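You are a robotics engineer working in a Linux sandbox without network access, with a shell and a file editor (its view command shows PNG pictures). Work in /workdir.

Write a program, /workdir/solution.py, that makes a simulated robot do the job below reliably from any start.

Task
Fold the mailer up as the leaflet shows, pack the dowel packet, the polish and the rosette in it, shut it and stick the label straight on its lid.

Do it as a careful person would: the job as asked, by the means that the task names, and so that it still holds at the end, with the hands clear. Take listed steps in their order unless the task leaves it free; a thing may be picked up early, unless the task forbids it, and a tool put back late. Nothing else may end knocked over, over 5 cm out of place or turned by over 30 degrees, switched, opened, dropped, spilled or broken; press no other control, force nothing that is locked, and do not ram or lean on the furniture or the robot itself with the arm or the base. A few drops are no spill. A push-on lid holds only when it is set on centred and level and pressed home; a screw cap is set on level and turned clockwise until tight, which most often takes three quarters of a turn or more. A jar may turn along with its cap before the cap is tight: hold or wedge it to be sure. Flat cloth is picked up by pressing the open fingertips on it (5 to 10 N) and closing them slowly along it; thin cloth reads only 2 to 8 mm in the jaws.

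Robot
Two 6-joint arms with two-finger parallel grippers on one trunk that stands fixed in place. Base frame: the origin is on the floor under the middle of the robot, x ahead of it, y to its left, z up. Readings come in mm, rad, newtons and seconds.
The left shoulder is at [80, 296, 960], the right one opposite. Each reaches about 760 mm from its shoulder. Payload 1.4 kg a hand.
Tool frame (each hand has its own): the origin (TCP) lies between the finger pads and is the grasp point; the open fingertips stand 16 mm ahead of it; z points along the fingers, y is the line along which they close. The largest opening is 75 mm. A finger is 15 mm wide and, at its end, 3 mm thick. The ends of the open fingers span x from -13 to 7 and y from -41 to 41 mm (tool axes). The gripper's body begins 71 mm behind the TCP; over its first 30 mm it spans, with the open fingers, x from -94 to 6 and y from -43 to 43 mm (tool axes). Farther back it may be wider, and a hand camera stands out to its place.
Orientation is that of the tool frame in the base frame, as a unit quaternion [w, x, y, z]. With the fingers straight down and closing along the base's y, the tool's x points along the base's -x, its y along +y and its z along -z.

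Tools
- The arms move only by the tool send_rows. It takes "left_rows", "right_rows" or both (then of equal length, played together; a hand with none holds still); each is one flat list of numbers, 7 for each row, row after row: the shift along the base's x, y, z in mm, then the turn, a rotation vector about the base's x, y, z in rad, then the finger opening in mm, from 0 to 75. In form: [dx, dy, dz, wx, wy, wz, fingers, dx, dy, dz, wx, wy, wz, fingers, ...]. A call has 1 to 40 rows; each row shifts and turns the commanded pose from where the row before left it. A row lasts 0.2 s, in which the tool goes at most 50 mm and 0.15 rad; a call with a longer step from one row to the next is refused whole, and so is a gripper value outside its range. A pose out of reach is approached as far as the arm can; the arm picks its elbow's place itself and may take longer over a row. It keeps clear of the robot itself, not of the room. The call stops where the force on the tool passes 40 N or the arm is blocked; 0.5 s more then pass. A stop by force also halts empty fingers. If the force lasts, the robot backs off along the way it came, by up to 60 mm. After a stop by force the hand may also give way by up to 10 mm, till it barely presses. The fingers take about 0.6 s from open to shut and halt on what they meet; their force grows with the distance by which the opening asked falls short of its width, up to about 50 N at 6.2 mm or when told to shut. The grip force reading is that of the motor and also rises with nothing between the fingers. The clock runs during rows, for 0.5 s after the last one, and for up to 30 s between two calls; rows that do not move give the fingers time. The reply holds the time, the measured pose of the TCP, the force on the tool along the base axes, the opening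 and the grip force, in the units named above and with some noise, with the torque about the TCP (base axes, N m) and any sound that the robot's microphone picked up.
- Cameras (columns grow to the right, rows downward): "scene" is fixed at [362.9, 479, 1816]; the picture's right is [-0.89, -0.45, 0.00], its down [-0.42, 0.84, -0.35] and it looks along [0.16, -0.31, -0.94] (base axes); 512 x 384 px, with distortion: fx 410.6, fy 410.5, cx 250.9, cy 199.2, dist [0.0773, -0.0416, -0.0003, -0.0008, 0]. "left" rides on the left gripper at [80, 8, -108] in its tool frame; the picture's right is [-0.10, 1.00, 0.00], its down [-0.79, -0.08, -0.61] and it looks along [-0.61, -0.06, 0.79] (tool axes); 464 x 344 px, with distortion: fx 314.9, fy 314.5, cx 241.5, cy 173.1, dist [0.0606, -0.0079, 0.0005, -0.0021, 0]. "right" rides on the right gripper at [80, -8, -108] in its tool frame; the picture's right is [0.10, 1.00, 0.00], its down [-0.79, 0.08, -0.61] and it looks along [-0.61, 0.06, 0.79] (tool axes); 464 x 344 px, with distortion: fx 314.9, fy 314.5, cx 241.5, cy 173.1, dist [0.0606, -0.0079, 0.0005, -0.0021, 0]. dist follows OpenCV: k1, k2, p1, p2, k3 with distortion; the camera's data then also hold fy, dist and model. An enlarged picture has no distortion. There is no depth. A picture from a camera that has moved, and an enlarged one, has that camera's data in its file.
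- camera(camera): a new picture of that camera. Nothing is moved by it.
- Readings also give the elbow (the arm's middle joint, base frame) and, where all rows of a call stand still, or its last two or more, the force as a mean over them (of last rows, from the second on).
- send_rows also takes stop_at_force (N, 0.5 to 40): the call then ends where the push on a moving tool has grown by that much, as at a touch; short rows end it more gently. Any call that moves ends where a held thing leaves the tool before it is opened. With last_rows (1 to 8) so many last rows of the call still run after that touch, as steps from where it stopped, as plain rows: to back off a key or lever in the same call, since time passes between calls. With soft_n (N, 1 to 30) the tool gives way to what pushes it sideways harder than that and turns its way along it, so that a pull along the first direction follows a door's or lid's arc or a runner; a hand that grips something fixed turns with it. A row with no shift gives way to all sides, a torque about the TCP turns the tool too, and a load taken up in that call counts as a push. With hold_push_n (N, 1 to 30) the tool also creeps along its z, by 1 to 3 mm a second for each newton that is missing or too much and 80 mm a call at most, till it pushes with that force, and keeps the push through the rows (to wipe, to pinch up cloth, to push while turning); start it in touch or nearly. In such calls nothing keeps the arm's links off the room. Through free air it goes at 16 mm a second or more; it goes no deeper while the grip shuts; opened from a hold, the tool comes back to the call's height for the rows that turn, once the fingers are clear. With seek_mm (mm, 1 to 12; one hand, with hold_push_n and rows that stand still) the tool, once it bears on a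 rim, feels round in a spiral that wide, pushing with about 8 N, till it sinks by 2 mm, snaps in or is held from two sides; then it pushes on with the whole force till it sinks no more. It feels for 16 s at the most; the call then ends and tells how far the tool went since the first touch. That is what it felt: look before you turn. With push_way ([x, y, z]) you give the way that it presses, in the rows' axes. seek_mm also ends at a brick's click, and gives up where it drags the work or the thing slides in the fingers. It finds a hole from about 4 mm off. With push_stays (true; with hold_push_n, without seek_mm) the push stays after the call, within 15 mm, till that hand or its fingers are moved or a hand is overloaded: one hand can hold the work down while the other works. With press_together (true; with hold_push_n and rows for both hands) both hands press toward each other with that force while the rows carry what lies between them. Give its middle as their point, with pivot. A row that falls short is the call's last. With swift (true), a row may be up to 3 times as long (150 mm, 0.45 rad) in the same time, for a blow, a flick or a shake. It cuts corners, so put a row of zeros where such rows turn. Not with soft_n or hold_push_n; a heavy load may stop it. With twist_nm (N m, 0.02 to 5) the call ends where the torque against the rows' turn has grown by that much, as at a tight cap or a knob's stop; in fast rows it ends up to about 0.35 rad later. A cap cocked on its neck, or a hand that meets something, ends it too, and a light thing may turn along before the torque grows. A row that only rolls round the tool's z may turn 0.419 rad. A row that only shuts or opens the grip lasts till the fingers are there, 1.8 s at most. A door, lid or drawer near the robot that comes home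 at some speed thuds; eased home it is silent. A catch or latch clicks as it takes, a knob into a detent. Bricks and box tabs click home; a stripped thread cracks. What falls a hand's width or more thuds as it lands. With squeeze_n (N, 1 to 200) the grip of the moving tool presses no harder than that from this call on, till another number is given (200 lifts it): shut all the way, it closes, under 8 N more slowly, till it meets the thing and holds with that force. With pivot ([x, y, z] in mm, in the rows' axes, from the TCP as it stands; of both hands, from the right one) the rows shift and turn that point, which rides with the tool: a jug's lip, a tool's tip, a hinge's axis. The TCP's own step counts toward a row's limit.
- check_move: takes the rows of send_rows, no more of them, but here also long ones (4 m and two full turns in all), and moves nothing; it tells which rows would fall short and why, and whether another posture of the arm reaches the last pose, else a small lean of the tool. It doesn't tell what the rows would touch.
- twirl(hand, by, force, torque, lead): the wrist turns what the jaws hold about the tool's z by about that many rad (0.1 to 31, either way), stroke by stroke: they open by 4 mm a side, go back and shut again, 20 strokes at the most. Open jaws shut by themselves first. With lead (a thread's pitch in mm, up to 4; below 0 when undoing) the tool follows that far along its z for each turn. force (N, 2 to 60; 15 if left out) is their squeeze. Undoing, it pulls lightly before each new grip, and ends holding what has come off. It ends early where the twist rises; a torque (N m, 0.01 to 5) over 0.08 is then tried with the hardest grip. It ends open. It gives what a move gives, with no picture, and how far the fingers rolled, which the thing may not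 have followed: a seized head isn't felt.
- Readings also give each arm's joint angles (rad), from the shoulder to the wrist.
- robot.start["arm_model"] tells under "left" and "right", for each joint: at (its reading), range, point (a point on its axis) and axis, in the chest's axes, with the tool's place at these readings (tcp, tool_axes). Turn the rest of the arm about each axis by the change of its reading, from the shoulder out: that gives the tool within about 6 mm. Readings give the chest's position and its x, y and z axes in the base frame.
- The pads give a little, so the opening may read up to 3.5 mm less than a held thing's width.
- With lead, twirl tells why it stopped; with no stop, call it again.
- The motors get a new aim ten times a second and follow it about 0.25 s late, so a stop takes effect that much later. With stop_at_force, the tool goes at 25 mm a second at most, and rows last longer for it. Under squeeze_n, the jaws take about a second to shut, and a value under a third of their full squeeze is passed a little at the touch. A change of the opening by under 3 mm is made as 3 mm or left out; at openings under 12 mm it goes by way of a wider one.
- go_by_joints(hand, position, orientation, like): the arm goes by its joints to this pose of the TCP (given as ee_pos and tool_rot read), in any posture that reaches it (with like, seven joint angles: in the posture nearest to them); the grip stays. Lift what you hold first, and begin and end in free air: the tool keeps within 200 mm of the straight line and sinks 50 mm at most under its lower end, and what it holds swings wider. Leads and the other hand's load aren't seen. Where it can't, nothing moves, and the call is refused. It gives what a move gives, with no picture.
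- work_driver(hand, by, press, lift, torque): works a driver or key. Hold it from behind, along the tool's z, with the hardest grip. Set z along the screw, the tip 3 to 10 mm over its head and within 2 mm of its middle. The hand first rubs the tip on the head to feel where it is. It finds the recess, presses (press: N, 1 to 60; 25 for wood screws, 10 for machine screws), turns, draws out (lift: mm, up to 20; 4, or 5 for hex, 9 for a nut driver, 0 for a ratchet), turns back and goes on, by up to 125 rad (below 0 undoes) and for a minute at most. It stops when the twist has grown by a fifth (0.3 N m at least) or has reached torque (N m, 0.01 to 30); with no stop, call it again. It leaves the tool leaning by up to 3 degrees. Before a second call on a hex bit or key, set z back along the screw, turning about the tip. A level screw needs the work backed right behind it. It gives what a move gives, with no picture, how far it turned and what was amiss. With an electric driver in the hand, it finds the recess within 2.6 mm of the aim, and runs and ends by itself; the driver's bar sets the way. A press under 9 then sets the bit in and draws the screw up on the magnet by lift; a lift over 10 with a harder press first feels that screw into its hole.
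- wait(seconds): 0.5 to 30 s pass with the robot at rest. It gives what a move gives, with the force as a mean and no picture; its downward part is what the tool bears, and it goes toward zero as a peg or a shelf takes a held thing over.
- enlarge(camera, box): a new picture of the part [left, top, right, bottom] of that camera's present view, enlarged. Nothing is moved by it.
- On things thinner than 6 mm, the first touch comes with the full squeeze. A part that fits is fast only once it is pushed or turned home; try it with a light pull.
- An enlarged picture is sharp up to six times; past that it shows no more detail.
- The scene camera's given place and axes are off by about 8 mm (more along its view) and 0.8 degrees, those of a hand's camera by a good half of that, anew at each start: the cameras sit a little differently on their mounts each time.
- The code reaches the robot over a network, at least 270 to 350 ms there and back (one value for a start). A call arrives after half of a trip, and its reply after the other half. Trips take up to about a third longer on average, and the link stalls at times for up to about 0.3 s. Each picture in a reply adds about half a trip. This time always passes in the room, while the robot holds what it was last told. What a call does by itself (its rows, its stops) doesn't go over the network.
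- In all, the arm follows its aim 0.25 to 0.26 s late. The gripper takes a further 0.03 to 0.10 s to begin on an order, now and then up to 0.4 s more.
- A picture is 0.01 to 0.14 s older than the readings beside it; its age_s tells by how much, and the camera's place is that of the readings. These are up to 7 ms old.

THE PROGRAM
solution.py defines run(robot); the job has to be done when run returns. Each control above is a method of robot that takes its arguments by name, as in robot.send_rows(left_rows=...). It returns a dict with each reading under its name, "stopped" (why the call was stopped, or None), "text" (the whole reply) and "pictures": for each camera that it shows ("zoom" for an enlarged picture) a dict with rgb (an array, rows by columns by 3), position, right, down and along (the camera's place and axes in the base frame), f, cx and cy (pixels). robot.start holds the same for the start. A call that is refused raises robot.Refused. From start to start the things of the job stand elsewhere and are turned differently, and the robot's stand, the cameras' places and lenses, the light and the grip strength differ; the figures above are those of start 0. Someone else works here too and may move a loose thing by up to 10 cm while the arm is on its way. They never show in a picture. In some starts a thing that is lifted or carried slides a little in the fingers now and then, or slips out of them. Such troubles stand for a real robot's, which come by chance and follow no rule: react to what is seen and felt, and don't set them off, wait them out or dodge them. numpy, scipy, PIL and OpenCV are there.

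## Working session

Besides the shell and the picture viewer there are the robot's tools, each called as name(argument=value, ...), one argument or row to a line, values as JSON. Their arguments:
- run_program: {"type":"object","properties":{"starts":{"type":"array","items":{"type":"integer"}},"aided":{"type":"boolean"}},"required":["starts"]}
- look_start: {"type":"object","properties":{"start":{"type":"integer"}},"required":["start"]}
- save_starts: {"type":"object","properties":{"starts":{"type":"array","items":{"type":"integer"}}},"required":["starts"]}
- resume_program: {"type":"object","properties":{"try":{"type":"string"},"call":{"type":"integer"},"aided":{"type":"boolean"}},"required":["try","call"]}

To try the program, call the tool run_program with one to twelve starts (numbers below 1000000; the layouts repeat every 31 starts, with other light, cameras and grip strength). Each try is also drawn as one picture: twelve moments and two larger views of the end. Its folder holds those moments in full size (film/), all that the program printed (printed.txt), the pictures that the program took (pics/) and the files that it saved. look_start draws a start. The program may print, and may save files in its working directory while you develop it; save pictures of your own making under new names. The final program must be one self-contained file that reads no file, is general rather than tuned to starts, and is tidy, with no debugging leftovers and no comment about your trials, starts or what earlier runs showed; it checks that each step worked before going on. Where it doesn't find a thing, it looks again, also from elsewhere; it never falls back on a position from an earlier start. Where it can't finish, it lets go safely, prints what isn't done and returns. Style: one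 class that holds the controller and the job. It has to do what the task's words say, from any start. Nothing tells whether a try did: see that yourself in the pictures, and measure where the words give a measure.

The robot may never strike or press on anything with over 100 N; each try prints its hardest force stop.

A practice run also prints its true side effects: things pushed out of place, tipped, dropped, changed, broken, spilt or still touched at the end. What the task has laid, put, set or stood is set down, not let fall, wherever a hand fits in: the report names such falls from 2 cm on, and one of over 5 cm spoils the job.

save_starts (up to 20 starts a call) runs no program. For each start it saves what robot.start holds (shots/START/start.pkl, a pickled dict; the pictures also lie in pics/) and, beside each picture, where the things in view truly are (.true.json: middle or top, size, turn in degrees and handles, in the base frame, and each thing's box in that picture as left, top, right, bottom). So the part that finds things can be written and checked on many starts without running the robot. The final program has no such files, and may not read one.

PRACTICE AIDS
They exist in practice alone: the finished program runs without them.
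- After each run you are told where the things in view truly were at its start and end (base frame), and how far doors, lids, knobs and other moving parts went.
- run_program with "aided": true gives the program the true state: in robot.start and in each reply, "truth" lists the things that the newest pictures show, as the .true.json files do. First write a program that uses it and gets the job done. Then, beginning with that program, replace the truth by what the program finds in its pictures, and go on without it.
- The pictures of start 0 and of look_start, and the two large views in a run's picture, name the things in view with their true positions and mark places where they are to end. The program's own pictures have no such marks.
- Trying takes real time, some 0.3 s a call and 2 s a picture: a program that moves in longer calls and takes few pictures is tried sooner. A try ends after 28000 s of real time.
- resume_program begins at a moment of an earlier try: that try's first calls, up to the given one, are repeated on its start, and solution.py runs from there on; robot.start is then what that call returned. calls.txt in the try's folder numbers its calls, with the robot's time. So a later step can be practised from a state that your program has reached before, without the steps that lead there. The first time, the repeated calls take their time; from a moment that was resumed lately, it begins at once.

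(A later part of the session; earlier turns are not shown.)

```bash
cd /workdir/dev; cat src/80_job.py
```

```text
    # ---------------------------------------------------------------- the job

    def look_round(self):
        """Find the things that are still to be packed, and all else that is in the way."""
        self.park(*SIDES)
        pic = self.look()
        if self.label is None:
            self.note_label(self.find_label(pic))
        self.things.update({name: thing for name, thing in self.find_things(pic).items() if name not in self.packed})
        self.find_clutter(pic)

    def get_ready(self):
        """Find all things, and calibrate both arms and all cameras on the flat blank."""
        self.park(*SIDES)
        self.sightings, self.fix = [], {hand: ARM_USUAL.copy() for hand in SIDES}
        self.place = self.find_blank(self.look())
        if self.place is None:
            raise Failure("the blank cannot be found")
        M, origin = box_frame(self.place)
        pic = self.zoom(origin + M @ BALANCE, 640)
        self.place = self.fit_edges([pic], (20, 14, 9, 6, 3, 2), (15, 5))["place"]
        self.note("sight", self.sight(pic), self.place)
        self.find_table(self.look())
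        self.look_round()
        for hand in SIDES:
            self.survey(hand)
            self.park(hand)
            self.check_unmoved()
        self.label = None
        self.find_table(self.look())
        self.look_round()
        self.check()

    def next_folds(self, angles, best):
        """The folds that may come next: their names, their works, their actions, and what should or may come of them."""
        def end_height(name):
            face, reach, _ = ROWS[name]
            return placed(angles, face, (PANELS[name]["hinge"] + reach * PANELS[name]["out"]) * [1, 1, 0])[2]

        def swing(name, top):
            return fold(f"raise the {name}", partial(self.swing_work, angles, name, top), self.swing, {name: sprung(top)})

        def side_fold(side):
            outer, bend = f"{side} outer wall", bend_of(angles, side)
            if bend >= 55:
                return fold(f"roll the {outer}", partial(self.roll_work, angles, side), self.roll,
                            side_wall(side, 89, 179), side_wall(side, 48, 115))
            if end_height(outer) < 7 and angles[outer] < 45:
                return fold(f"lift the {outer}", partial(self.lift_work, angles, outer), self.lift, {outer: 12})
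            return fold(f"crease the {outer}", partial(self.crease_work, angles, side), self.crease,
                        side_wall(side, 18, 73), side_wall(side, 48, 20))

        if end_height("front wall") < 5.5:
            return [fold("lift the front wall", partial(self.lift_work, angles, "front wall"), self.lift, {"front wall": 15})]
        if best["front wall"] < 33:
            return [swing("front wall", 88)]
        if end_height("back wall") < 8:
            return [fold("lift the lid", partial(self.lift_work, angles, "back wall"), self.lift, {"back wall": 0, "lid": 7})]
        if best["back wall"] < 82:
            return [swing("back wall", 158)]
        if best["front wall"] < 81:
            return [swing("front wall", 166)]
        sides = [side for side in SIDES if not locked(angles, side)]
        ears = [fold(f"turn in the {ear}", partial(self.ear_work, angles, ear), self.swing, {ear: 92, PANELS[ear]["parent"]: 68})
                for ear in (f"{side} {end} ear" for side in sides for end in ("back", "front")) if angles[ear] < 72]
        walls = [fold(name, partial(self.upright_work, angles, wall), self.swing, {wall: 82})
                 for wall, least in (("back wall", 73), ("front wall", 76)) for name in [f"set the {wall} upright"]
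                 if angles[wall] < least - 2 * self.tries[name] and len(sides) == 2]
        straight = [side for side in sides if bend_of(angles, side) < 55]
        failed = sum(self.tries[f"crease the {side} outer wall"] for side in straight)
        if straight and angles["back wall"] > self.upright(angles) + max(2.5 - 3 * failed, 0) + 2 * self.tries["lean the lid back"]:
            walls.append(fold("lean the lid back", partial(self.lean_work, angles), self.swing,
                              {"back wall": self.upright(angles) - 2}))
        return ears or walls or [side_fold(side) for side in straight or sides]

    def next_flaps(self, angles, best):
        """The folds that may come next on the lid. Only the spring of its tuck holds it shut, so that is bent sparingly."""
        lowered, home = angles["lid"] + angles["back wall"] - 90, {"lid": 90, "tuck": 90, "back wall": 90}
        if lowered > 86 - self.tries["press the lid home"]:
            return []
        if lowered > 60:
            return [fold("press the lid home", partial(self.home_work, angles), self.swing, home)]
        if angles["tuck"] < 56 - 2 * self.tries["fold the tuck"] and min(angles[wing] for wing in LID_FLAPS[1:]) < 30:
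            top = 122 + 4 * self.tries["fold the tuck"]
            return [fold("fold the tuck", partial(self.tuck_work, angles, top), self.sweep, {"tuck": 64})]
        wings = [fold(f"fold the {wing}", partial(self.wing_work, angles, wing), self.sweep, {wing: 92})
                 for wing in LID_FLAPS[1:] if angles[wing] < 84 - 2 * self.tries[f"fold the {wing}"]]
        return wings or [fold("put the tuck in", partial(self.enter_work, angles), self.enter, home, {"lid": 33, "tuck": 62})]

    def relocate(self, works):
        """Slide the mailer to where the first of these pieces of work can be done, and as many more as can be."""
        self.tries["slide"] += 1
        self.look_round()
        places, costs, first_leg = self.routes()
        best = self.best_place(works, places, costs)
        if best is None:
            raise Failure("there is no place at which the hands reach the mailer")
        target = places[best]
        for _ in range(6):
            offsets = np.c_[places[:, :2] - target[:2], 3 * wrap(places[:, 2] - target[2])]
            leg = first_leg(np.linalg.norm(offsets, axis=1).argmin())
            self.note("target", target, leg and (leg[0], len(leg[2]), leg[2][-1]))
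            if leg is None:
                return
            self.slide(*leg)
            self.check()
            if np.linalg.norm(np.r_[self.place[:2] - target[:2], 3 * wrap(self.place[2] - target[2])]) < 30:
                return
            places, costs, first_leg = self.routes()

    def outlook(self, next_folds, count=6):
        """The works of the folds ahead, if each comes out as it should."""
        angles, best, works = self.angles, self.best, []
        while len(works) < count and (folds := next_folds(angles, best)):
            works.append(folds[0][1]())
            angles = {**angles, **folds[0][3][0]}
            best = {name: max(best[name], angle) for name, angle in angles.items()}
        return works

    def fold_once(self, next_folds):
        """Make one of the next folds, or slide the mailer to where that can be done; tells whether any was left."""
        self.best = {name: max(self.best[name], angle) for name, angle in self.angles.items()}
        folds = next_folds(self.angles, self.best)
        for name, lay_out, action, outcomes in folds:
            work = lay_out()
            work["cost"] += min(self.tries[name], 2) * self.rng.uniform(-2, 2, len(work["cost"]))
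            plan = self.choose(work, self.place)
            self.note("fold", name, plan and plan["score"])
            if plan and plan["score"] > -12 - 10 * self.tries["slide"]:
                self.begin(name)
                self.carry_out(plan, action)
                self.mark("done")
                self.check(*outcomes)
                self.mark(name)
                return True
        if folds:
            self.relocate(self.outlook(next_folds))
            self.mark("relocated")
        return bool(folds)

    def shut_once(self):
        """With its tuck folded the mailer is hard to slide, so it first goes to where the whole lid can be worked on."""
        if not self.tries["fold the tuck"] and not self.tries["slide"]:
            works = self.outlook(self.next_flaps)
            if grips := self.label and self.label_grips():
                shut = {**self.angles, **dict.fromkeys(("back wall", "lid", *LID_FLAPS), 90)}
                works.append(dict(self.label_work(shut, grips), weight=0.12))
            if not all((plan := self.choose(work, self.place)) and plan["score"] > 4 for work in works):
                self.relocate(works)
                self.mark("relocated")
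        return self.fold_once(self.next_flaps)

    def begin(self, name):
        """Count a try at something, and give up what never comes out right."""
        self.tries[name] += 1
        self.tries["slide"] = 0
        if self.tries[name] > 9:
            raise Failure(f"it does not work to {name}")

    def search(self, hand, find, near):
        """What a function finds in a hand's pictures: first where it is thought to be, then all over the table."""
        spots = [vec(self.edge + x, y, TABLE) for x, y in ((120, -330), (320, -330), (320, -110), (120, -110), (220, 110))]
        for spot in spots if near is None else [near, near, *spots]:
            q, _, Rs = self.views(hand, spot, 15, (220, 320))
            if len(q):
                self.travel(hand, q[np.argmin(4 * Rs[:, 2, 2] + np.abs(q - self.aim[hand]).max(1))], 75)
                if found := find(self.look(hand)):
                    return found
        return None

    def locate(self, name):
        """Find a thing on the table from above, and then more exactly with the right hand's camera; tells whether it is there."""
        self.look_round()
        self.note("from above", name, name in self.things and (self.things[name]["middle"].round(1), self.things[name]["yaw"], self.things[name]["match"]))
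        found = self.search("right", lambda pic: self.find_things(pic).get(name), self.things.get(name, {}).get("middle"))
        self.note("from near", name, found and (found["middle"].round(1), found["yaw"], found["match"]), self.truth.get(name))
        if found:
            self.things[name] = found
            self.map_room()
        return bool(found)

    def pack(self, name):
        """One try at packing a thing; tells whether it is still to be packed."""
        if name in self.packed:
            return False
        if not self.locate(name):
            raise Failure(f"the {name} cannot be found")
        work = self.pack_work(self.angles, name)
        plan = self.choose(work, self.place)
        self.note("pack", name, plan and (plan["score"], plan["settings"]))
        if plan is None:
            self.relocate([work] + [self.pack_work(self.angles, other) for other in self.things if other != name])
            self.mark("relocated")
            return True
        self.begin(f"pack the {name}")
        grip = plan["settings"][5]
        if self.fetch(name, grip):
            thing = self.things.pop(name)
            self.map_room()
            try:
                self.set_down(name, plan)
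            finally:
                if name not in self.packed and self.holding(name):
                    self.put_back(thing, grip)
            self.check()
            self.mark("packed")
        return name not in self.packed

    def take_label(self):
        """One try at taking the label off its feeder, once the lid is within reach; tells whether it is still there."""
        self.look_round()
        if self.label:
            self.note_label(self.find_label(self.zoom(self.label[0], 330)))
        else:
            self.note_label(self.search("right", self.find_label, None))
        if not self.label:
            raise Failure("the label cannot be found")
        work = self.label_work(self.angles, self.label_grips())
        plan = self.choose(work, self.place)
        if plan is None:
            self.relocate([work, self.dab_work(self.angles, LABEL_SPOT)])
            return True
        hand, grip = plan["hand"], plan["settings"][2]
        self.note("label", hand, plan["settings"], plan["score"], self.label, self.truth.get("label"))
        self.begin("take the label")
        self.note_label(self.search(hand, self.find_label, self.label[0]))
        self.note("near", self.label)
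        if self.peel(hand, grip):
            self.carried = {hand: grip}
        return not self.carried

    def lay_label(self):
        """One try at laying the label on the lid; tells whether it is still held."""
        if not self.carried:
            return False
        (hand, grip), = self.carried.items()
        work = self.label_work(self.angles, [(0, hand, grip)])
        plan = self.choose(work, self.place)
        if plan is None:
            self.relocate([work])
        else:
            self.lay(plan)
        return bool(self.carried)

    def label_on_lid(self):
        """The label's middle in the box's frame, and how far it is from straight."""
        self.check()
        M, origin = box_frame(self.place)
        found = self.find_label(self.zoom(origin + M @ LABEL_SPOT, 330), LABEL_SPOT[2])
        found = found or self.search("right", partial(self.find_label, height=LABEL_SPOT[2]), origin + M @ LABEL_SPOT)
        self.note("on lid", found and ((found[0] - origin) @ M, wrap(found[1] - self.place[2], 90)), self.truth.get("label"))
        if not found or (np.abs((found[0] - origin) @ M)[:2] > (70, 25)).any():
            raise Failure("the label is not on the lid")
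        return (found[0] - origin) @ M, wrap(found[1] - self.place[2], 90)

    def press_label(self):
        """One try at pressing the label on; tells whether that is still to be done."""
        work = self.dab_work(self.angles, self.label_on_lid()[0])
        plan = self.choose(work, self.place)
        if plan is None:
            self.relocate([work])
            return True
        self.carry_out(plan, self.dab)
        if abs(skew := self.label_on_lid()[1]) > 5:
            print(f"Not done: the label sits {abs(skew):.0f} degrees askew.")
        return False

    def persist(self, step):
        """Repeat a step while something is left of it; after a failure, take stock and try again."""
        failure, failures = None, 0
        while failures < 6:
            try:
                if failure and step != self.get_ready:
                    self.check()
                if self.tries["slide"] > 6:
                    raise Failure("the mailer cannot be slid to where the hands reach it")
                if not step():
                    return
                failure = None
            except Failure as error:
                failure, failures = error, failures + 1
                self.note("FAILURE", error, self.where(error))
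        raise failure

    def steps(self):
        return {"find the blank": self.get_ready, "fold up the tray": partial(self.fold_once, self.next_folds),
                **{f"pack the {name}": partial(self.pack, name) for name in THINGS},
                "shut the mailer": self.shut_once, "take the label": self.take_label,
                "lay it on the lid": self.lay_label, "press it on": self.press_label}

    def run(self):
        steps = self.steps()
        try:
            for name in list(steps):
                self.persist(steps[name])
                del steps[name]
                self.mark("STEP " + name)
        except Failure as failure:
            print(f"Not done: {', '.join(steps)}, because {failure}.")
        for hand in self.away[::-1]:
            try:
                self.park(hand)
            except Failure as failure:
                print(f"Not done: clear the {hand} hand away, because {failure}.")


def run(robot):
    MailerJob(robot).run()
```

```bash
cd /workdir/dev; sed -n 328,455p src/10_head.py; sed -n 1,60p src/50_plan.py
```

```text
def card_points(angles):
    return np.concatenate([PANELS[name]["points"] @ R.T + t for name, (R, t) in panel_frames(angles).items()])


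def placed(angles, name, point):
    """Where a point of a panel, given in the flat blank's frame, has got to."""
    R, t = panel_frames(angles)[name]
    return R @ point + t


def touching(angles, name, point, R, lead):
    """Where a pad's tip is when its finger touches a panel's face near a point on it, and the way that it pushes.

    The finger is the one on the side of the tool's y given by lead; with lead 0 the fingers are shut."""
    (axes, shift), face = panel_frames(angles)[name], -1 if point[2] else 1
    finger = np.concatenate([FINGER * [1, side, 1] for side in ([lead] if lead else [1, -1])]) @ R.T @ axes
    depth = (face * finger[over(name, finger + point), 2]).max(initial=0)
    return axes @ (point - face * depth * Z) + shift, face * axes[:, 2]


def sole(R, opening=0.0):
    """How far the fingers' lowest corner lies below the middle of their tips, for one or many sets of axes."""
    return -(np.concatenate([FINGER * [1, s, 1] + s * opening / 2 * Y for s in (1, -1)]) @ R[..., 2, :].T).min(0)


def finger_gap(card, tips, Rs, openings):
    """How near the fingers come to a tree of the card's points, up to 7 mm, in one or many poses."""
    local = np.concatenate([FINGER * [1, s, 1] + np.multiply.outer(openings, [s * Y / 2]) for s in (1, -1)], -2)
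    return card.query(tips[..., None, :] + local @ Rs.swapaxes(-1, -2), distance_upper_bound=7)[0].min(-1, initial=7)


def limited(v, most):
    return v * min(1, most / (np.linalg.norm(v) + 1e-9))


def span(rest):
    """How far a crease that rests at an angle bends on before it gives way."""
    return max(rest, 0) * (1 / KEEPS - 1) + GIVE


def spring(name, rest, angle):
    """The moment with which a crease resists at an angle."""
    return PANELS[name]["moment"] * np.clip((angle - rest) / span(rest), 0.02, 1)


def sprung(angle):
    """The angle to which a crease springs back from this one."""
    return KEEPS * (angle - GIVE)


def bowed(angles, names, point, push):
    """The angles of the creases between a push on a point and the crease that it works on."""
    panels = {name: PANELS[name] for name in names}
    return {name: angles[name] + span(angles[name]) * min(push * (point - p["hinge"]) @ p["out"] / p["moment"], 1)
            for name, p in panels.items()}


def needed_press(holds, openings, tips, forces):
    """How hard each of some points must be held down, for the mailer neither to slide nor to tip under these pushes.

    The nearer a point is to a corner of its panel, the more easily the mailer turns round it."""
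    radius = 0.8 * ((93.2, 51.6) - np.abs(holds[:, :2])).max(1) + openings / 4 + 3
    twist = np.abs(cross(tips - holds[:, None], forces)[..., 2]) / np.maximum(radius, 1)[:, None]
    press = (forces[:, 2] + (np.linalg.norm(forces[:, :2], axis=1) + twist) / 0.55).max(1)
    for way, edge in ((X, 93.2), (-X, 93.2), (Y, 51.6), (-Y, 51.6)):
        tipping = (forces[:, 2] * (edge - tips @ way) + forces @ way * tips[:, 2]).max()
        lever = edge - holds @ way
        hinged = tipping + forces[:, 2].max() * 60 * (lever < -53) - 65
        press = np.maximum(press, np.where(lever > 0, (tipping - 50) / np.maximum(lever, 1), hinged))
    return press


def side_wall(side, outer, bend):
    """A side wall's three angles, from the first and the sum of the other two."""
    top = np.interp(bend, (0, 75, 180), (0, 72, 86))
    return {f"{side} outer wall": outer, f"{side} wall top": top, f"{side} inner wall": bend - top}


def bend_of(angles, side):
    return angles[f"{side} wall top"] + angles[f"{side} inner wall"]


def row_and_ears(side):
    return [f"{side} {part}" for part in ("outer wall", "back ear", "front ear")]


def locked(angles, side):
    return angles[f"{side} outer wall"] > 80 and bend_of(angles, side) > 160


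def pushed_back(angles):
    """The folds with an open lid as far back as a hand that reaches under it may push it."""
    return {**angles, "lid": 23} if 23 < angles["lid"] < 50 else angles


def stop(tip, R, opening=0.0, folds=None, force=0 * Z):
    """A pose on a hand's way in the box's frame, with the folds that have changed by then and the push it takes."""
    return dict(tip=tip, R=R, opening=opening, folds=folds or {}, force=force)


def shifted(way, shift):
    return [{**s, "tip": s["tip"] + shift} for s in way]


def fold(name, lay_out, action, *outcomes):
    """A step of the folding: its name, what lays out its work, its action, and the angles that should or may come of it."""
    return name, lay_out, action, outcomes


def cast(origin, directions, frames):
    """The panel that each ray meets first (-1 for none), and how far off."""
    first, distance = np.full(len(directions), -1), np.full(len(directions), 1e5)
    for name, (R, t) in frames.items():
        o, d = (origin - t) @ R, directions @ R
        far = ((CARD if o[2] > CARD / 2 else 0) - o[2]) / np.where(d[:, 2] == 0, 1e-9, d[:, 2])
        hit = over(name, o + far[:, None] * d) & (far > 0) & (far < distance)
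        first[hit], distance[hit] = NAMES.index(name), far[hit]
    return first, distance


def box_frame(place):
    return turn(Z, place[2]), vec(place[0], place[1], TABLE)


class Failure(Exception):
    """A step that could not be done."""



    # ---------------------------------------------------------------- planning

    def lay_out(self, angles, creases, script, choices, *holds):
        """All ways to work on some creases, one for each (drawback, settings), and all holds for the other hand.

        Ways in which the fingers come near card that these creases do not carry count as worse."""
        ways = [script(*settings) for _, *settings in choices]
        cards = [card_points({**angles, **s["folds"]}) for s in ways[0]]
        work = {key: np.array([[s[key] for s in way] for way in ways], float) for key in ("tip", "R", "opening", "force")}
        gap, carried = np.full(len(ways), 7.0), np.any([RIDES[name] for name in creases], 0)[SOURCE]
        for i, card in enumerate(cards):
            card = cKDTree(card[~carried & (card[:, 2] > 2 * CARD)])
            gap = np.minimum(gap, finger_gap(card, *(work[key][:, i] for key in ("tip", "R", "opening"))))
        return dict(work, settings=choices, ways=ways, cards=[cKDTree(card) for card in cards], hands=dict.fromkeys(SIDES, True),
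                    cost=[choice[0] for choice in choices] + (7 - gap) ** 2, holds=holds and self.clear_of(holds, cards),
                    unheld=0, weight=1, gap=gap)

    @staticmethod
    def presses(areas, height=CARD, count=12000):
        """Ways to press on one of some areas, each given by its x and y limits and its drawback; and their level."""
        rng = np.random.default_rng(1)
        opening = rng.choice((0.0, 36.0, 62.0), count)
        angles = rng.uniform((0, -58, -180), (360, 58, 180), (count, 3))
        angles[opening > 0, 2] = 0
        Rs = Rotation.from_euler("ZYZ", angles, degrees=True).as_matrix() @ DOWN
        area, half = np.array(areas, float)[rng.integers(len(areas), size=count)], np.abs(Rs[:, :2, 1].T * opening / 2).T
        low, high = np.sort(area[:, :4].reshape(-1, 2, 2)).transpose(2, 0, 1) + [half, -half]
        tips = np.c_[low + rng.random((count, 2)) * (high - low), height + sole(Rs)]
        holds = dict(tip=np.stack([tips, tips + 10 * Z - 35 * Rs[..., 2]], 1), R=np.stack([Rs, Rs], 1),
                     opening=np.c_[opening, opening], cost=np.abs(angles[:, 1]) / 15 + area[:, 4] + 2 * (opening == 0),
                     pressed=np.ones(count))
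        return {key: value[(high >= low).all(1)] for key, value in holds.items()}, height + 6

    @staticmethod
    def clamps(sides=(), front=False, lid=None):
        """Ways to hold finished walls, or a lid with this frame by an edge, between the jaws; and their level."""
        if lid:
            found = [(lid[0] @ vec(s * 66, y, CARD / 2) + lid[1], -85 * R[:, 2], R, abs(slope - 35) / 10 + (165 - y) / 10)
                     for s, y, slope, flip in product((1, -1), (145, 155, 165), range(15, 60, 10), (1, -1))
                     for R in [lid[0] @ tool_axes(vec(-s * cos(slope), -sin(slope), 0), flip * Z)] if R[2, 0] > 0 or y < 150]
        else:
            spots = [(vec(SIDES[side] * 89.7, y, 42), X) for side, y in product(sides, range(-30, 13, 6))]
            spots += [(vec(s * x, -51.6, 42), Y) for x in range(22, 65, 7) for s in (1, -1) if front]
            found = [(tip + up * Z, (28 - up) * Z - 40 * R[:, 2] * [1, 1, 0] if front else 25 * (Z - R[:, 2]), R, abs(lean) / 20 + up)
                     for (tip, across), up, lean, flip in product(spots, (0, 4) if front else (0,), range(-60, 61, 5), (1, -1))
                     for R in [pusher(across, 0, lean, flip)]]
        tips, backs, Rs, costs = (np.array(part) for part in zip(*found))
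        return dict(tip=np.stack([tips, tips + backs], 1), R=np.stack([Rs, Rs], 1), opening=np.full((len(tips), 2), CLAMP),
                    cost=costs, pressed=0 * costs), 300 if lid else 60

    @staticmethod
    def props(count=12000):
        """Ways to stand the shut fingers against the back wall, so that they nudge the mailer ahead; and their level."""
        x, z, *angles = np.random.default_rng(1).uniform((-45, 30, -60, -65, -180), (45, 48, 10, 65, 180), (count, 5)).T
        Rs = Rotation.from_euler("XYZ", np.transpose(angles), degrees=True).as_matrix() @ DOWN
        corner = sole(turn(X, 90) @ Rs)
        tips = np.c_[x, 50 + corner, z]
        return dict(tip=np.stack([tips, tips + 14 * Y - 35 * Rs[..., 2]], 1), R=np.stack([Rs, Rs], 1),
                    opening=np.zeros((count, 2)), cost=np.abs(x) / 8 + corner / 4, pressed=np.zeros(count)), 58
```

```bash
cd /workdir/dev; sed -n 1,215p src/60_fold.py
```

```text
    # ---------------------------------------------------------------- the ways of the fingers

    @staticmethod
    def base_area(xs=(-70, 70), ys=(-36, 36)):
        return [(*xs, *ys, 0)]

    @staticmethod
    def side_areas(angles):
        """Where the side walls can be held down while they lie flat."""
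        return [(s * inner, s * outer, -38, 38, drawback) for side, s in SIDES.items()
                for inner, outer, drawback in ((105, 136, 2), (162, 190, 3))
                if angles[f"{side} outer wall"] < 4 and bend_of(angles, side) < 8]

    @staticmethod
    def scoop_way(name, across, depth, tilt, lean, flip):
        """The pad of an open finger catches the far edge of a row of flat panels and lifts them round a crease."""
        panel = PANELS[name]
        push, reach = -panel["out"], ROWS[name][1]
        R = pusher(push, tilt, lean, flip)
        hinge = (panel["hinge"] + across * panel["axis"] + flip * 35 * R[:, 1]) * [1, 1, 0] + sole(R, 70) * Z + depth * R[:, 2]
        way = [stop(hinge - (reach + 5 + depth) * push + height * Z, R, 70) for height in (40, 0)]
        for angle in np.linspace(0, 42, 6):
            tipped = turn(panel["axis"], angle)
            force = tipped @ ((4 if depth else 5) * push + (angle > 0) * panel["moment"] / reach * Z)
            way.append(stop(hinge - reach * tipped @ push, R, 70, {name: angle}, force))
        return way

    @staticmethod
    def notch_way(share, lean):
        """The fingers spread in the front wall's notch, with their straight edges ahead, and lift the wall."""
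        panel, R = PANELS["front wall"], pusher(X, 0, lean, 1)
        way = [stop(vec(0, -104, height), R) for height in (40, 0)]
        for angle in np.linspace(0, 42, 6):
            tipped, held = turn(X, -angle), turn(X, -share * angle)
            way.append(stop(panel["hinge"] + tipped @ (-46 * Y) + held @ vec(0, -6.4, -1.5), held @ R, 19, {"front wall": angle},
                            tipped @ vec(0, 3, min(angle / 8, 1) * panel["moment"] / 46)))
        return way

    def lift_work(self, angles, name):
        """Friction alone cannot lift the short front wall: a pad gets under it beyond the table's edge, or its notch is used."""
        scoop = partial(self.scoop_way, name)
        if name == "front wall":
            choices = [(abs(lean) / 15 + (32 - tilt) / 5, scoop, s * across, 10, tilt, lean, flip) for s, across, tilt, lean, flip in
                       product((1, -1), range(26, 76, 12), (16, 23, 32), range(-45, 46, 15), (1, -1))]
            choices += [(9 - 5 * share + abs(lean + 8) / 4, self.notch_way, share, lean)
                        for share, lean in product((0.6, 0.45, 0.3, 0.15, 0), (-3, -5, -8, -12, -16))]
        else:
            choices = [(abs(lean) / 8 + (tilt - 5) / 6, scoop, across, 0, tilt, lean, flip) for across, tilt, lean, flip in
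                       product((-27, 27), (5, 14), (-24, -12, 0, 12, 24), (1, -1))]
        holds = self.presses(self.base_area(ys=(-30, 22 if name == "front wall" else 36)))
        work = self.lay_out(angles, [name], lambda script, *settings: script(*settings), choices, holds)
        lower = -np.sign(work["R"][:, 2, 2, 1:2]) * work["opening"][:, 1:2] / 2 * work["R"][:, 2, :, 1]
        return dict(work, foot=work["tip"][:, 2] + lower + Z)

    def crease_work(self, angles, side):
        """The shut fingers raise a side wall, bend its upper part over the ears and press that down outside them."""
        s, names = SIDES[side], [f"{side} {part}" for part in ("outer wall", "wall top", "inner wall")]
        # The three creases' angles, the fingertips' distance from the last one, and their push.
        marks = [(92, 20, 6, 34, 1.5), (92, 38, 8, 36, 2), (92, 56, 10, 34, 2), (92, 72, 10, 28, 2), (90, 84, 10, 26, 2.5),
                 (74, 72, 8, 23, 1.5), (60, 84, 10, 22, 2), (46, 98, 10, 22, 2.5), (32, 110, 10, 22, 2.5),
                 (17, 122, 10, 22, 3), (2, 138, 10, 22, 3)]

        def script(across, tilt, lean, flip):
            way = self.swing_way(angles, names[0], 88, -s * across, (tilt, -10), lean, flip)
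            R = pusher(-s * X, 17, lean, flip)
            for *folds, reach, push in marks:
                folds = dict(zip(names, folds))
                tip, normal = touching({**angles, **folds}, names[2], vec(s * (153 + reach), across, 0), R, 0)
                way.append(stop(tip, R, 0, folds, push * normal))
            return way + [stop(tip - 25 * normal, R), stop(tip - 25 * normal + 25 * s * X + 20 * Z, R)]

        choices = [(lean / 10 + (45 - tilt) / 5 + abs(y) / 12, y, tilt, -s * lean, flip) for y, tilt, lean, flip in
                   product((-24, -12, 0), (45, 35), (5, 15, 25, 35), (1, -1))]
        return self.lay_out(angles, row_and_ears(side), script, choices, self.presses(self.base_area((-10 * s, -70 * s))))

    @staticmethod
    def swing_way(angles, name, top, across, tilts, lean, flip):
        """The shut fingers go under the end of a raised row of panels and push it round its first crease."""
        panel, rest, (last, length, near) = PANELS[name], angles[name], ROWS[name]
        way = []
        for angle in rest + (top - rest) * np.linspace(0, 1, int((top - rest) / 14) + 3) ** 1.2:
            reach = np.interp(angle, (75, 120), (length - 13, near))
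            point = (panel["hinge"] + across * panel["axis"] + reach * panel["out"]) * [1, 1, 0]
            chain = [n for n in PANELS[last]["chain"]
                     if name in PANELS[n]["chain"] and (point - PANELS[n]["hinge"]) @ panel["out"] > 0]
            R = pusher(-panel["out"], np.interp(angle, (45, 130), tilts), lean, flip)
            push = spring(name, rest, angle) / (reach + 3)
            folds = {**bowed(angles, chain[:-1], point, push), name: angle}
            tip, normal = touching({**angles, **folds}, chain[0], point, R, 0)
            tip[2] = max(tip[2], 1.5 + sole(R))
            way.append(stop(tip, R, 0, folds, push * normal))
        first = way[0]
        outside = first["tip"] + np.interp(rest, (15, 60), (26, 14)) * panel["out"] + 14 * max(-cos(rest), 0) * Z
        return [stop(outside + 45 * Z + 8 * panel["out"], first["R"]), stop(outside, first["R"])] + way

    def swing_work(self, angles, name, top):
        areas = self.side_areas(angles) + ([] if top > 130 else self.base_area())
        offsets = (-75, -30, 30, 75) if name == "front wall" else (-52, 0, 52)
        choices = [(abs(lean) / 10 + abs(tilts[0] - 45) / 5, across, tilts, lean, flip) for across, tilts, lean, flip in
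                   product(offsets, ((45, 45), (45, 20), (35, 0)), (-35, -15, 0, 15, 35), (1, -1))]
        return self.lay_out(angles, [name], partial(self.swing_way, angles, name, top), choices, self.presses(areas))

    @staticmethod
    def upright(angles):
        """How far the back wall may rise without bringing the wings into the way of a side wall that is still straight."""
        straight = any(bend_of(angles, side) < 55 for side in SIDES)
        return max(89 - 0.53 * angles["lid"], 80) if straight else 90

    def lean_work(self, angles):
        """A back wall that has risen too far is pushed back by way of its lid."""
        def script(across, tilt, lean, flip):
            R, way = pusher(Y, tilt, lean, flip), []
            for share in np.linspace(-0.1, 1, 6):
                folds = {"back wall": angles["back wall"] + share * (self.upright(angles) - 18 - angles["back wall"]),
                         "lid": angles["lid"] - 9 * share}
                tip, normal = touching({**angles, **folds}, "lid", vec(across, 185, CARD), R, 0)
                way.append(stop(tip, R, 0, folds, abs(share) * normal))
            return [stop(way[0]["tip"] - 12 * Y - back * R[:, 2], R) for back in (45, 0)] + way

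        choices = [(abs(lean) / 10 + abs(across) / 40, across, tilt, lean, flip)
                   for across, tilt, lean, flip in product((-45, 0, 45), (35, 45, 55), (-30, -15, 0, 15, 30), (1, -1))]
        return self.lay_out(angles, ["lid"], script, choices, self.presses(self.base_area() + self.side_areas(angles)))

    def upright_work(self, angles, name):
        """A creased wall that has been pushed back is pushed upright: the back wall by way of a wing of its lid."""
        if name == "front wall":
            return self.swing_work(angles, name, 93)

        def script(side, tilt, lean, flip):
            R, way = pusher(-Y, tilt, -SIDES[side] * lean, flip), []
            for angle in np.linspace(angles[name] - 3, self.upright(angles) + 1, 6):
                tip, normal = touching({**angles, name: angle}, f"{side} wing", vec(SIDES[side] * 106, 165, 0), R, 0)
                way.append(stop(tip, R, 0, {name: angle}, 0.4 * normal))
            return [stop(way[0]["tip"] + 10 * Y - back * R[:, 2], R) for back in (45, 0)] + way

        choices = [(abs(lean - 50) / 10, side, tilt, lean, flip)
                   for side, tilt, lean, flip in product(SIDES, (-10, 5, 20, 35), (20, 35, 50, 65), (1, -1))]
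        return self.lay_out(angles, [name], script, choices, self.presses(self.base_area() + self.side_areas(angles)))

    @staticmethod
    def flap_way(angles, name, top, along, reach, lever, gives, slope, veer, roll):
        """The shut fingers sweep an ear or a wing round toward the panel that bears it, which gives way a little."""
        panel, rest, wall = PANELS[name], angles[name], PANELS[name]["parent"]
        point, inward = vec(panel["hinge"][0], along, 0) + reach * panel["out"], -PANELS[wall]["out"]
        way = []
        for angle in np.linspace(rest, top, 10):
            give = np.interp(angle - rest, (0, 15), (0, 1)) * np.interp(angle, (20, 90, 150), gives)
            folds = {name: angle, wall: angles[wall] + give}
            R = tool_axes(-panel["out"] * cos(slope) - Z * sin(slope), inward) @ turn(Z, roll)
            R = turn(cross(panel["out"], inward), np.interp(angle, (30, 130), veer)) @ R
            tip, normal = touching({**angles, **folds}, name, point, R, 0)
            way.append(stop(tip, R, 0, folds, normal * spring(name, rest, angle) / lever))
        first = way[0]
        outside = first["tip"] + 10 * (panel["out"] * sin(rest) - inward * cos(rest))
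        return [stop(outside - back * first["R"][:, 2], first["R"]) for back in (55, 0)] + way

    @staticmethod
    def flap_choices(slopes, veers):
        return [(abs(slope - slopes[2]) / 15 + abs(veer[0] - veers[0][0]) / 10 + (roll % 180 > 0), slope, veer, roll)
                for slope, veer, roll in product(slopes, veers, range(0, 360, 45))]

    def ear_work(self, angles, name):
        script = partial(self.flap_way, angles, name, 158, 1.05 * PANELS[name]["hinge"][1], 31, 31, (6, 0, -10))
        choices = self.flap_choices((30, 42, 55, 70), ((0, 0), (0, 30), (-20, -20), (-20, 10), (15, 35)))
        return self.lay_out(angles, [name], script, choices, self.presses(self.base_area() + self.side_areas(angles)))

    def wing_work(self, angles, name):
        """The fingers come from the front and begin on the wing's edge, for the lid yields first to a push nearer in."""
        script = partial(self.flap_way, angles, name, 163, 149, 31, 26, (10, 0, -17))
        choices = self.flap_choices((15, 23, 31, 42), ((42, 42), (42, 25), (52, 52), (35, 55), (32, 32)))
        cards = [card_points({**pushed_back(angles), name: angle}) for angle in np.linspace(angles[name], 163, 10)]
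        return dict(self.lay_out(angles, [name], script, choices), holds=self.clear_of([self.clamps(SIDES, True)], cards))

    def roll_work(self, angles, side):
        """One finger raises a creased side wall and backs it, while the other pushes its inner part over and down."""
        s, names = SIDES[side], [f"{side} {part}" for part in ("outer wall", "wall top", "inner wall")]
        outer, top, inner = (angles[name] for name in names)
        # The two upper creases' angles, the pad's distance from the last one, the hand's least tilt, the push.
        steps = [*np.linspace((top, inner, 38, 10, 0), (80, 70, 43, 10, 2.2), 6),
                 (76, 86, 38, 5, 2.4), (68, 104, 32, 0, 2.4), (64, 116, 27, 0, 2.4)]

        def script(across, flatter, lean, flip):
            way, steep = [], np.interp(top + inner, (55, 80), (60, 50)) - flatter
            for angle in np.linspace(outer - 3, 89, 5):
                R = pusher(-s * X, np.interp(angle, (40, 80), (45, steep)), lean, flip)
                pad, normal = touching({**angles, names[0]: angle}, names[0], vec(s * 133, across, 0), R, -flip)
                way.append(stop(pad + flip * 37 * R[:, 1], R, 74, {names[0]: angle}, normal * (angle - outer) / 35))
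            for *folds, reach, least, push in steps:
                folds, point = dict(zip(names, (89, *folds))), vec(s * (153 + reach), across, 0)
                x, _, z = placed({**angles, **folds}, names[2], point)
                slant = max(least, heading((96 - s * x, z - 41)))
                R = pusher(-s * X, slant, lean, flip)
                pad, normal = touching({**angles, **folds}, names[2], point, R, flip)
                opening = (max(95 - s * pad[0], 0) + 1) / cos(slant)
                way.append(stop(pad - flip * opening / 2 * R[:, 1], R, opening, folds, normal * push - 2 * s * X))
            first = way[0]
            start = [stop(first["tip"] + 8 * s * X - back * first["R"][:, 2], first["R"], 74) for back in (50, 0)]
            return start + way + [stop(way[-1]["tip"] - 55 * R[:, 2], R, 24, folds)]

        choices = [(lean / 10 + abs(y) / 12 + flatter / 2, y, flatter, -s * lean, flip) for y, flatter, lean, flip in
                   product((-24, -12, 0, 12), (0, 5), (5, 15, 25, 35), (1, -1))]
        return self.lay_out(angles, row_and_ears(side), script, choices, self.presses(self.base_area((-10 * s, -70 * s))),
                            *[self.clamps([OTHER[side]])] * int(locked(angles, OTHER[side])))

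    def tuck_work(self, angles, top):
        """While the other hand holds the lid, the shut fingers push the tuck round, at first by its edge."""
        rest = angles["tuck"]

        def script(across, tilt, lean, flip):
            R, way = pusher(Y, tilt, lean, flip), []
            for angle in np.linspace(rest, top, 9):
                tip, normal = touching({**angles, "tuck": angle}, "tuck", vec(across, 237, 0), R, 0)
                way.append(stop(tip, R, 0, {"tuck": angle}, normal * spring("tuck", rest, angle) / 23))
            outside = way[0]["tip"] - 10 * unit(way[0]["force"])
```

```bash
cd /workdir/dev; cat src/70_do.py
```

```text
    # ---------------------------------------------------------------- working on the card

    def at(self, tip, R=None, opening=None, force=None, **_):
        """A stop for a move, from its values in the box's frame."""
        M, origin = box_frame(self.place)
        pushes = force is not None and force.any()
        return origin + M @ tip, None if R is None else M @ R, opening, M @ force if pushes else None

    def tip(self, hand):
        M, origin = box_frame(self.place)
        return (self.pose(hand)[0] - origin) @ M

    def touch_down(self, hand, tip, force=5.0):
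        """Lower the fingers till they bear on what lies at about this place; tells how much higher they are."""
        self.move(hand, self.at(tip + 8 * Z), step=12, exact=3)
        self.move(hand, self.at(tip + 3 * Z), exact=1.2)
        self.move(hand, self.at(tip, force=-0.6 * force * Z), self.at(tip, force=-force * Z))
        self.st(hand, "touch")
        return (self.tip(hand)[2] - tip[2]) * Z

    def take_hold(self, hand, hold, force):
        """Press the mailer down with a force or, with none, clamp it or prop it."""
        tip = hold["tip"]
        if force:
            self.move(hand, self.at(tip + 5 * Z), step=12, exact=2.5)
            if not self.move(hand, *(self.at(tip, force=-share * force * Z) for share in (0, 0.3, 0.6, 1)), step=6):
                raise Failure(f"the {hand} hand cannot hold the mailer down")
        elif hold["opening"] == CLAMP:
            if self.move(hand, self.at(tip), step=12, exact=1.5):
                self.move(hand, (None, None, 0), rest=2)
            if not 0.8 < self.width(hand) < 15:
                raise Failure(f"the {hand} hand missed its hold")
        else:
            self.move(hand, self.at(tip + 10 * Y), step=12, exact=1.5)
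            self.move(hand, self.at(tip), step=3, rest=2)

    def let_go(self, hand, hold):
        if hold[0]["opening"] == CLAMP:
            self.move(hand, (None, None, CLAMP), rest=1)
        self.move(hand, self.at(hold[0]["tip"] + 4 * Z), self.at(**hold[1]), step=12)

    def follow(self, hand, way, extra=None):
        """Go along a way stop by stop, adding to an extra push where the fingers lag; tells how many stops were reached."""
        extra = 0 * Z if extra is None else extra
        for i, s in enumerate(way):
            for again in (True, False):
                free = self.move(hand, self.at(**{**s, "force": s["force"] + extra}), step=12)
                self.st(hand, f"{[round(a) for a in s['folds'].values()]} plan {s['force'].round(1)} extra {extra.round(1)}")
                self.watch()
                lag = s["tip"] - self.tip(hand)
                if np.linalg.norm(lag) > (26 if free and again else 17 if free or again else 7):
                    return i
                J = box_frame(self.place)[0].T @ self.true_pose(hand, self.aim[hand])[2][:3]
                extra[:] = limited(extra + 0.7 * np.linalg.solve(J / STIFFNESS @ J.T + 0.3 * np.eye(3), lag), 3)
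                if np.linalg.norm(lag) < (3 if s is way[-1] or not free else 12):
                    break
        return len(way)

    def swing(self, hand, way):
        self.move(hand, self.at(**way[1]), step=12, exact=1.5)
        reached = self.follow(hand, way[2:])
        self.peek()
        self.retrace(hand, way[:reached + 3])

    def sweep(self, hand, way):
        """Push a stiff flap round, the harder the less it yields, and keep up with the holding hand as that gives way."""
        def target(s):
            held, axes = self.pose(OTHER[hand])
            return rest + (held - rest) * [1, 1, 0] + exp(log(axes @ rest_axes.T) * Z) @ (self.at(**s)[0] - rest)

        (rest, rest_axes), extra = self.pose(OTHER[hand]), 0 * Z
        self.move(hand, self.at(**way[1]), step=12, exact=1.5)
        self.move(hand, self.at(way[2]["tip"]))
        for i in range(3, len(way)):
            _, R, _, force = self.at(**way[i])
            spin = cross(unit(self.at(**way[i - 1])[3]), unit(force))
            extra = exp(spin) @ extra
            for _ in range(4):
                self.move(hand, (target(way[i]), R, 0, force + extra), step=12)
                lag = cross(unit(spin), cross(target(way[i]) - self.pose(hand)[0], unit(spin)))
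                outward = unit(cross(force, spin))
                self.st(hand, f"{[round(a) for a in way[i]['folds'].values()]} plan {way[i]['force'].round(1)} extra {(extra @ box_frame(self.place)[0]).round(1)} lag {lag @ unit(force):.1f}/{np.linalg.norm(lag):.1f} held {((target(way[i]) - self.at(**way[i])[0]) @ box_frame(self.place)[0]).round(1)}")
                self.watch()
                extra = limited(extra + 0.12 * lag - outward * max((extra + 0.12 * lag) @ outward - 0.8, 0), 4)
                if lag @ unit(force) < 3:
                    break
            if lag @ unit(force) < -13:
                return self.move(hand, (self.pose(hand)[0] - 60 * R[:, 2],), step=10)
            if lag @ unit(force) > 10:
                break
        self.peek()
        self.retrace(hand, way[:i + 1])

    def retrace(self, hand, way):
        """Go back along a way, so that the card springs back gently."""
        self.move(hand, *(self.at(**{**s, "force": None}) for s in way[-2::-1]), step=25)

    def crease(self, hand, way):
        self.move(hand, self.at(**way[1]), step=12, exact=1.5)
        reached = self.follow(hand, way[2:-2])
        if reached < len(way) - 7:
            return self.retrace(hand, way[:reached + 3])
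        self.move(hand, *(self.at(**s) for s in way[-2:]), step=10)
        self.peek()

    def roll(self, hand, way):
        """The jaws rise as they close on the double wall, so that its tab clears the base, and pinch it till it clicks."""
        self.move(hand, self.at(**way[1]), step=12, exact=1.5)
        inward, clicks = np.sign(way[6]["force"]) * X, self.clicks
        reached = self.follow(hand, way[2:6] + shifted(way[6:7], 6 * inward))
        way = shifted(way, np.clip((self.tip(hand) - way[6]["tip"]) @ inward - 1, -2, 5) * inward)
        reached += self.follow(hand, way[7:-4]) if reached == 5 else 0
        if reached < len(way) - 7:
            tip, R = self.pose(hand)
            return self.move(hand, (tip, None, 74), (tip - 60 * R[:, 2],), step=8)
        self.move(hand, *(self.at(**s) for s in way[-4:-1]), step=2.5, rest=1, squeeze_n=20)
        for pinch in range(3):
            self.move(hand, (None, None, 0), rest=4, squeeze_n=20)
            self.st(hand, "pinched")
            self.peek()
            self.move(hand, self.at(self.tip(hand), force=-4 * Z), rest=2, step=3, squeeze_n=8)
            self.move(hand, self.at(self.tip(hand)), (None, None, 15), step=1.5, rest=2)
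            self.st(hand, "eased")
            self.peek()
            if self.clicks > clicks:
                break
            self.move(hand, self.at(self.tip(hand) + 5 * Z, None, 18), step=3)
        self.move(hand, (None, None, way[-1]["opening"]), self.at(**way[-1]), step=8)

    def lift(self, hand, way):
        (self.scoop if way[0]["opening"] else self.lift_by_notch)(hand, way)

    def scoop(self, hand, way):
        on_table = way[1]["tip"][2] > sole(way[1]["R"], way[1]["opening"]) - 1
        if on_table:
            way = shifted(way, self.touch_down(hand, way[1]["tip"]))
        else:
            self.move(hand, self.at(**way[1]), step=12, exact=1.5)
        self.move(hand, self.at(way[2]["tip"], force=1.3 * way[2]["force"] - 3 * on_table * Z), step=3, rest=2)
        self.st(hand, "loaded")
        self.move(hand, *(self.at(**s) for s in way[2:]), step=5, rest=2)
        self.st(hand, "up")
        self.peek()
        self.move(hand, self.at(way[-1]["tip"]), self.at(way[-1]["tip"] - 25 * unit(way[2]["force"])), step=8)

    def lift_by_notch(self, hand, way):
        """The notch is round, so the spread fingers keep pushing into it."""
        way = shifted(way, self.touch_down(hand, way[1]["tip"]))
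        self.move(hand, self.at(way[2]["tip"], None, way[2]["opening"], way[2]["force"] - 2 * Z), step=3, rest=1)
        self.st(hand, "spread")
        self.move(hand, *(self.at(**s) for s in way[3:]), step=6, rest=1)
        self.st(hand, "lifted")
        self.peek()
        self.move(hand, *(self.at(**{**s, "force": None}) for s in way[-2:4:-1]))
        self.move(hand, (None, None, 0), rest=1)
        self.move(hand, self.at(self.tip(hand) + vec(0, -25, 25)))

    def squeeze_in(self, hand, way):
        """Take the tuck past the front wall, keeping up with the mailer as it yields; tells how far it has, or None."""
        extra, shift, i = 0 * Z, 0 * Z, 3
        for look in range(10 * (self.follow(hand, way[:4], extra) == 4)):
            shift, tuck = self.wedged(hand, shift, way[i]["folds"])
            lag = way[i]["tip"] + shift - self.tip(hand)
            shift, i = shift - lag * X, i + (np.linalg.norm(lag[1:]) < 4 + look / 3)
            if tuck > 75 and i == len(way):
                return shift
            if tuck <= 75 or not self.follow(hand, shifted([way[i]], shift), extra):
                break
        return None

    def enter(self, hand, way):
        """One finger keeps the lid down while the other lets go of the tuck; if that stays inside, the lid is pressed home."""
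        self.move(hand, self.at(**way[1]), step=12, exact=1.5)
        shift = self.squeeze_in(hand, way[2:9])
        if shift is not None and self.follow(hand, shifted(way[9:11], shift)) and self.wedged(hand, shift, way[10]["folds"])[1] > 86:
            self.follow(hand, shifted(way[11:], shift))
            self.move(hand, self.at(way[-1]["tip"] + shift, force=-6 * Z), rest=3)
            self.peek()
        self.move(hand, self.at(self.tip(hand), None, 70), self.at(self.tip(hand) + vec(0, -8, 25)), step=6)
        self.move(hand, self.at(**{**way[0], "opening": 70}))

    def fetch(self, name, grip):
        """Take a thing off the table with the right hand, unless it has been moved; tells whether it is held."""
        middle = self.things[name]["middle"]
        tip, R = grip_pose(middle * [1, 1, 0] + TABLE * Z, *grip)
        self.go("right", tip + 70 * Z, R, 75)
        self.move("right", (tip + 38 * Z,), exact=2)
        pic = self.look("right")
        seen = self.find_things(pic).get(name)
        aside = np.linalg.norm(cross(unit(seen["middle"] - pic["at"]), middle - pic["at"])) if seen else np.inf
        self.note("before", name, aside, seen and ((seen["middle"] - middle).round(1), seen["match"]))
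        if aside < 10 or self.tries[f"pack the {name}"] % 3 == 2 and not 16 < aside < np.inf:
            self.move("right", (tip + 20 * Z,), (tip,), step=8, exact=2)
            self.st("right", "round it")
            if self.pose("right")[0][2] - tip[2] < 6:
                self.move("right", (None, None, 0), rest=3, squeeze_n=11)
                self.st("right", "gripped")
            if not self.holding(name):
                self.move("right", (None, None, 75), rest=1)
        self.move("right", (tip + 70 * Z,), step=10)
        return self.holding(name)

    def put_back(self, thing, grip):
        tip, R = grip_pose(thing["middle"] * [1, 1, 0] + TABLE * Z, *grip)
        self.go("right", tip + 70 * Z, R, load=28)
        self.move("right", (tip,), step=8, exact=2)
        self.move("right", (None, None, 75), rest=2)
        self.move("right", (tip + 70 * Z,))

    def holding(self, name):
        return any(size and -6 < self.width("right") - size < 5 for size in THINGS[name][:2])

    def set_down(self, name, plan):
        """Carry a thing into the tray and let go of it, unless it has slipped from the fingers."""
        way, (x, y, *_, yaw) = plan["way"], plan["settings"][1:]
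        self.go("right", *self.at(**way[0])[:2], load=28)
        self.refine("right")
        self.move("right", self.at(way[1]["tip"]), exact=1.5)
        if not self.holding(name):
            return
        self.move("right", *(self.at(s["tip"]) for s in way[2:]), step=8, exact=2)
        self.st("right", "down")
        self.peek()
        self.packed[name] = block((x, y), THINGS[name], yaw) + (CARD - TABLE) * Z
        self.move("right", (None, None, self.width("right") + 9), rest=3)
        self.move("right", *(self.at(s["tip"]) for s in way[-2::-1]), step=8)

    def peel(self, hand, grip):
        """Take the label by its free end and peel it off the feeder; tells whether it is off."""
        tips, R = self.peel_way(*grip)
        self.go(hand, tips[0], R, 34)
        self.move(hand, (tips[1],), exact=2)
        self.move(hand, (tips[2],), step=8, exact=1.5)
        self.move(hand, (tips[3], None, 0), step=2.2, rest=3)
        self.st(hand, "pinched")
        self.move(hand, *((tip,) for tip in tips[4:]), step=5)
        self.st(hand, "peeled")
        left = self.find_label(self.zoom(self.label[0], 330))
        return self.width(hand) > 0.15 or left is None or np.linalg.norm(left[0] - self.label[0]) > 10

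    def lay(self, plan):
        """See how the label sits in the fingers and lay it on; the other hand keeps it down while the sticky finger leaves it."""
        hand, hold, (_, side, grip) = plan["hand"], plan["hold"], plan["settings"]
        self.note("plan", hand, plan["settings"], plan["score"], hold[0]["tip"], hold[0]["R"][:, 2], hold[0]["R"][:, 1], hold[0]["opening"], plan["press"])
        self.go(hand, *self.at(**plan["way"][0])[:2], load=70)
        self.refine(hand)
        self.move(hand, self.at(**plan["way"][1]), exact=1.5)
        way = self.lay_way(side, grip, *self.held_label(hand, side))
        for s in way[1:6]:
            self.move(hand, self.at(**s), step=5, exact=None if s is way[5] else 1.5)
        self.carried = {}
        self.peek()
        try:
            self.go(OTHER[hand], *self.at(**hold[1])[:3])
            self.take_hold(OTHER[hand], hold[0], plan["press"])
            self.st(OTHER[hand], "hold")
            self.peek()
        finally:
            self.move(hand, self.at(**way[6]), step=3, rest=2)
            self.st(hand, "opened")
            self.move(hand, self.at(**way[7]), step=4)
            self.st(hand, "back")
            self.peek()
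            self.move(hand, self.at(**way[8]))
        self.let_go(OTHER[hand], hold)

    def dab(self, hand, way):
        for s in way[1:-1]:
            self.move(hand, self.at(s["tip"] + 8 * Z), exact=3)
            self.move(hand, *(self.at(s["tip"], force=-force * Z) for force in (0, 3, 5)), step=4, rest=3)
            self.st(hand, "dab")
            self.move(hand, self.at(s["tip"] + 12 * Z), step=6)
        self.move(hand, self.at(**way[-1]))

    def carry_out(self, plan, action):
        """One hand holds the card, if need be, while the other works."""
        hand, hold = plan["hand"], plan.get("hold")
        self.note("plan", hand, plan["settings"], plan["score"], *((hold[0]["tip"], hold[0]["R"][:, 2], hold[0]["R"][:, 1], hold[0]["opening"], plan["press"]) if hold else ()))
        self.park(*SIDES)
        if hold:
            self.go(OTHER[hand], *self.at(**hold[1])[:3])
            self.refine(OTHER[hand])
        try:
            if hold:
                self.take_hold(OTHER[hand], hold[0], plan["press"])
                self.st(OTHER[hand], "hold")
            self.go(hand, *self.at(**plan["way"][0])[:3])
            self.refine(hand)
            action(hand, plan["way"])
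            self.park(hand)
        finally:
            if hold:
                self.let_go(OTHER[hand], hold)

    def find_slot(self, hand, tip):
        """Set a finger down beside a slot and rub across that till it drops in; tells how much higher it then is, or None."""
        out = np.sign(tip[0]) * X
        level = self.touch_down(hand, tip - 9 * out + CARD * Z, 3.5) + CARD * Z
        for way, y in zip((out, -out, out, -out, out), (0, 3, -3, -6, 6)):
            marks = [tip + level - 2.5 * out + y * Y + ahead * way for ahead in (-6, 6)]
            self.move(hand, *(self.at(mark, force=0.5 * way - 2.5 * Z) for mark in marks), step=2, rest=1)
            self.st(hand, "rubbed")
            lag = marks[1] - self.tip(hand)
            if lag[2] > 1.7 or lag @ way > 8:
                return (self.tip(hand) - tip) * Z
        return None

    def slide(self, hand, grip, path):
        """Take the mailer by a handle and slide it through a row of places."""
        tip, R, push = grip["tip"], grip["R"], grip["force"]
        clamped, behind = not push.any(), -14 * push * [1, 1, 0]
        self.park(OTHER[hand])
        self.go(hand, *self.at(tip + behind - 45 * R[:, 2], R, grip["opening"])[:3])
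        self.refine(hand)
        if push[2]:
            level = self.find_slot(hand, tip)
            held, tip = level is not None, tip + (0 if level is None else level)
            self.closeup(hand)
        else:
            held = self.move(hand, self.at(tip + behind), step=12, exact=1.2)
        if held and clamped:
            self.move(hand, (None, None, 0), rest=2)
        path = uniform_filter1d(np.r_[[self.place], path[1:], path[-1:]], 3, axis=0, mode="nearest")
        for first in range(1, len(path), 4):
            if not held or self.width(hand) < 0.8 or push[2] and self.tip(hand)[2] > tip[2] + 2.2:
                break
            stops = []
            for place in path[first:first + 4]:
                before, middle, spin = self.at(tip)[0], self.at(BALANCE)[0], wrap(place[2] - self.place[2])
                self.place = place
                there, axes = self.at(tip, R)[:2]
                # A finger has play in a slot, so it turns ahead of the blank.
                ahead = turn(Z, 5 * np.tanh((cross(middle - there, self.at(BALANCE)[0] - middle)[2] + 270 * spin) / 500))
                stops.append((there, ahead @ axes, None, limited(there - before, 0.7) - 1.4 * Z) if push[2] else (there, axes))
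            self.move(hand, *stops, step=10)
            self.st(hand, "slid")
        if held:
            self.place = self.place + (self.pose(hand)[0] - self.at(tip)[0]) * [1, 1, 0]
        tip = self.tip(hand)
        self.move(hand, self.at(tip + behind, None, grip["opening"]), rest=1)
        self.move(hand, self.at(tip + behind - 35 * R[:, 2]))
```

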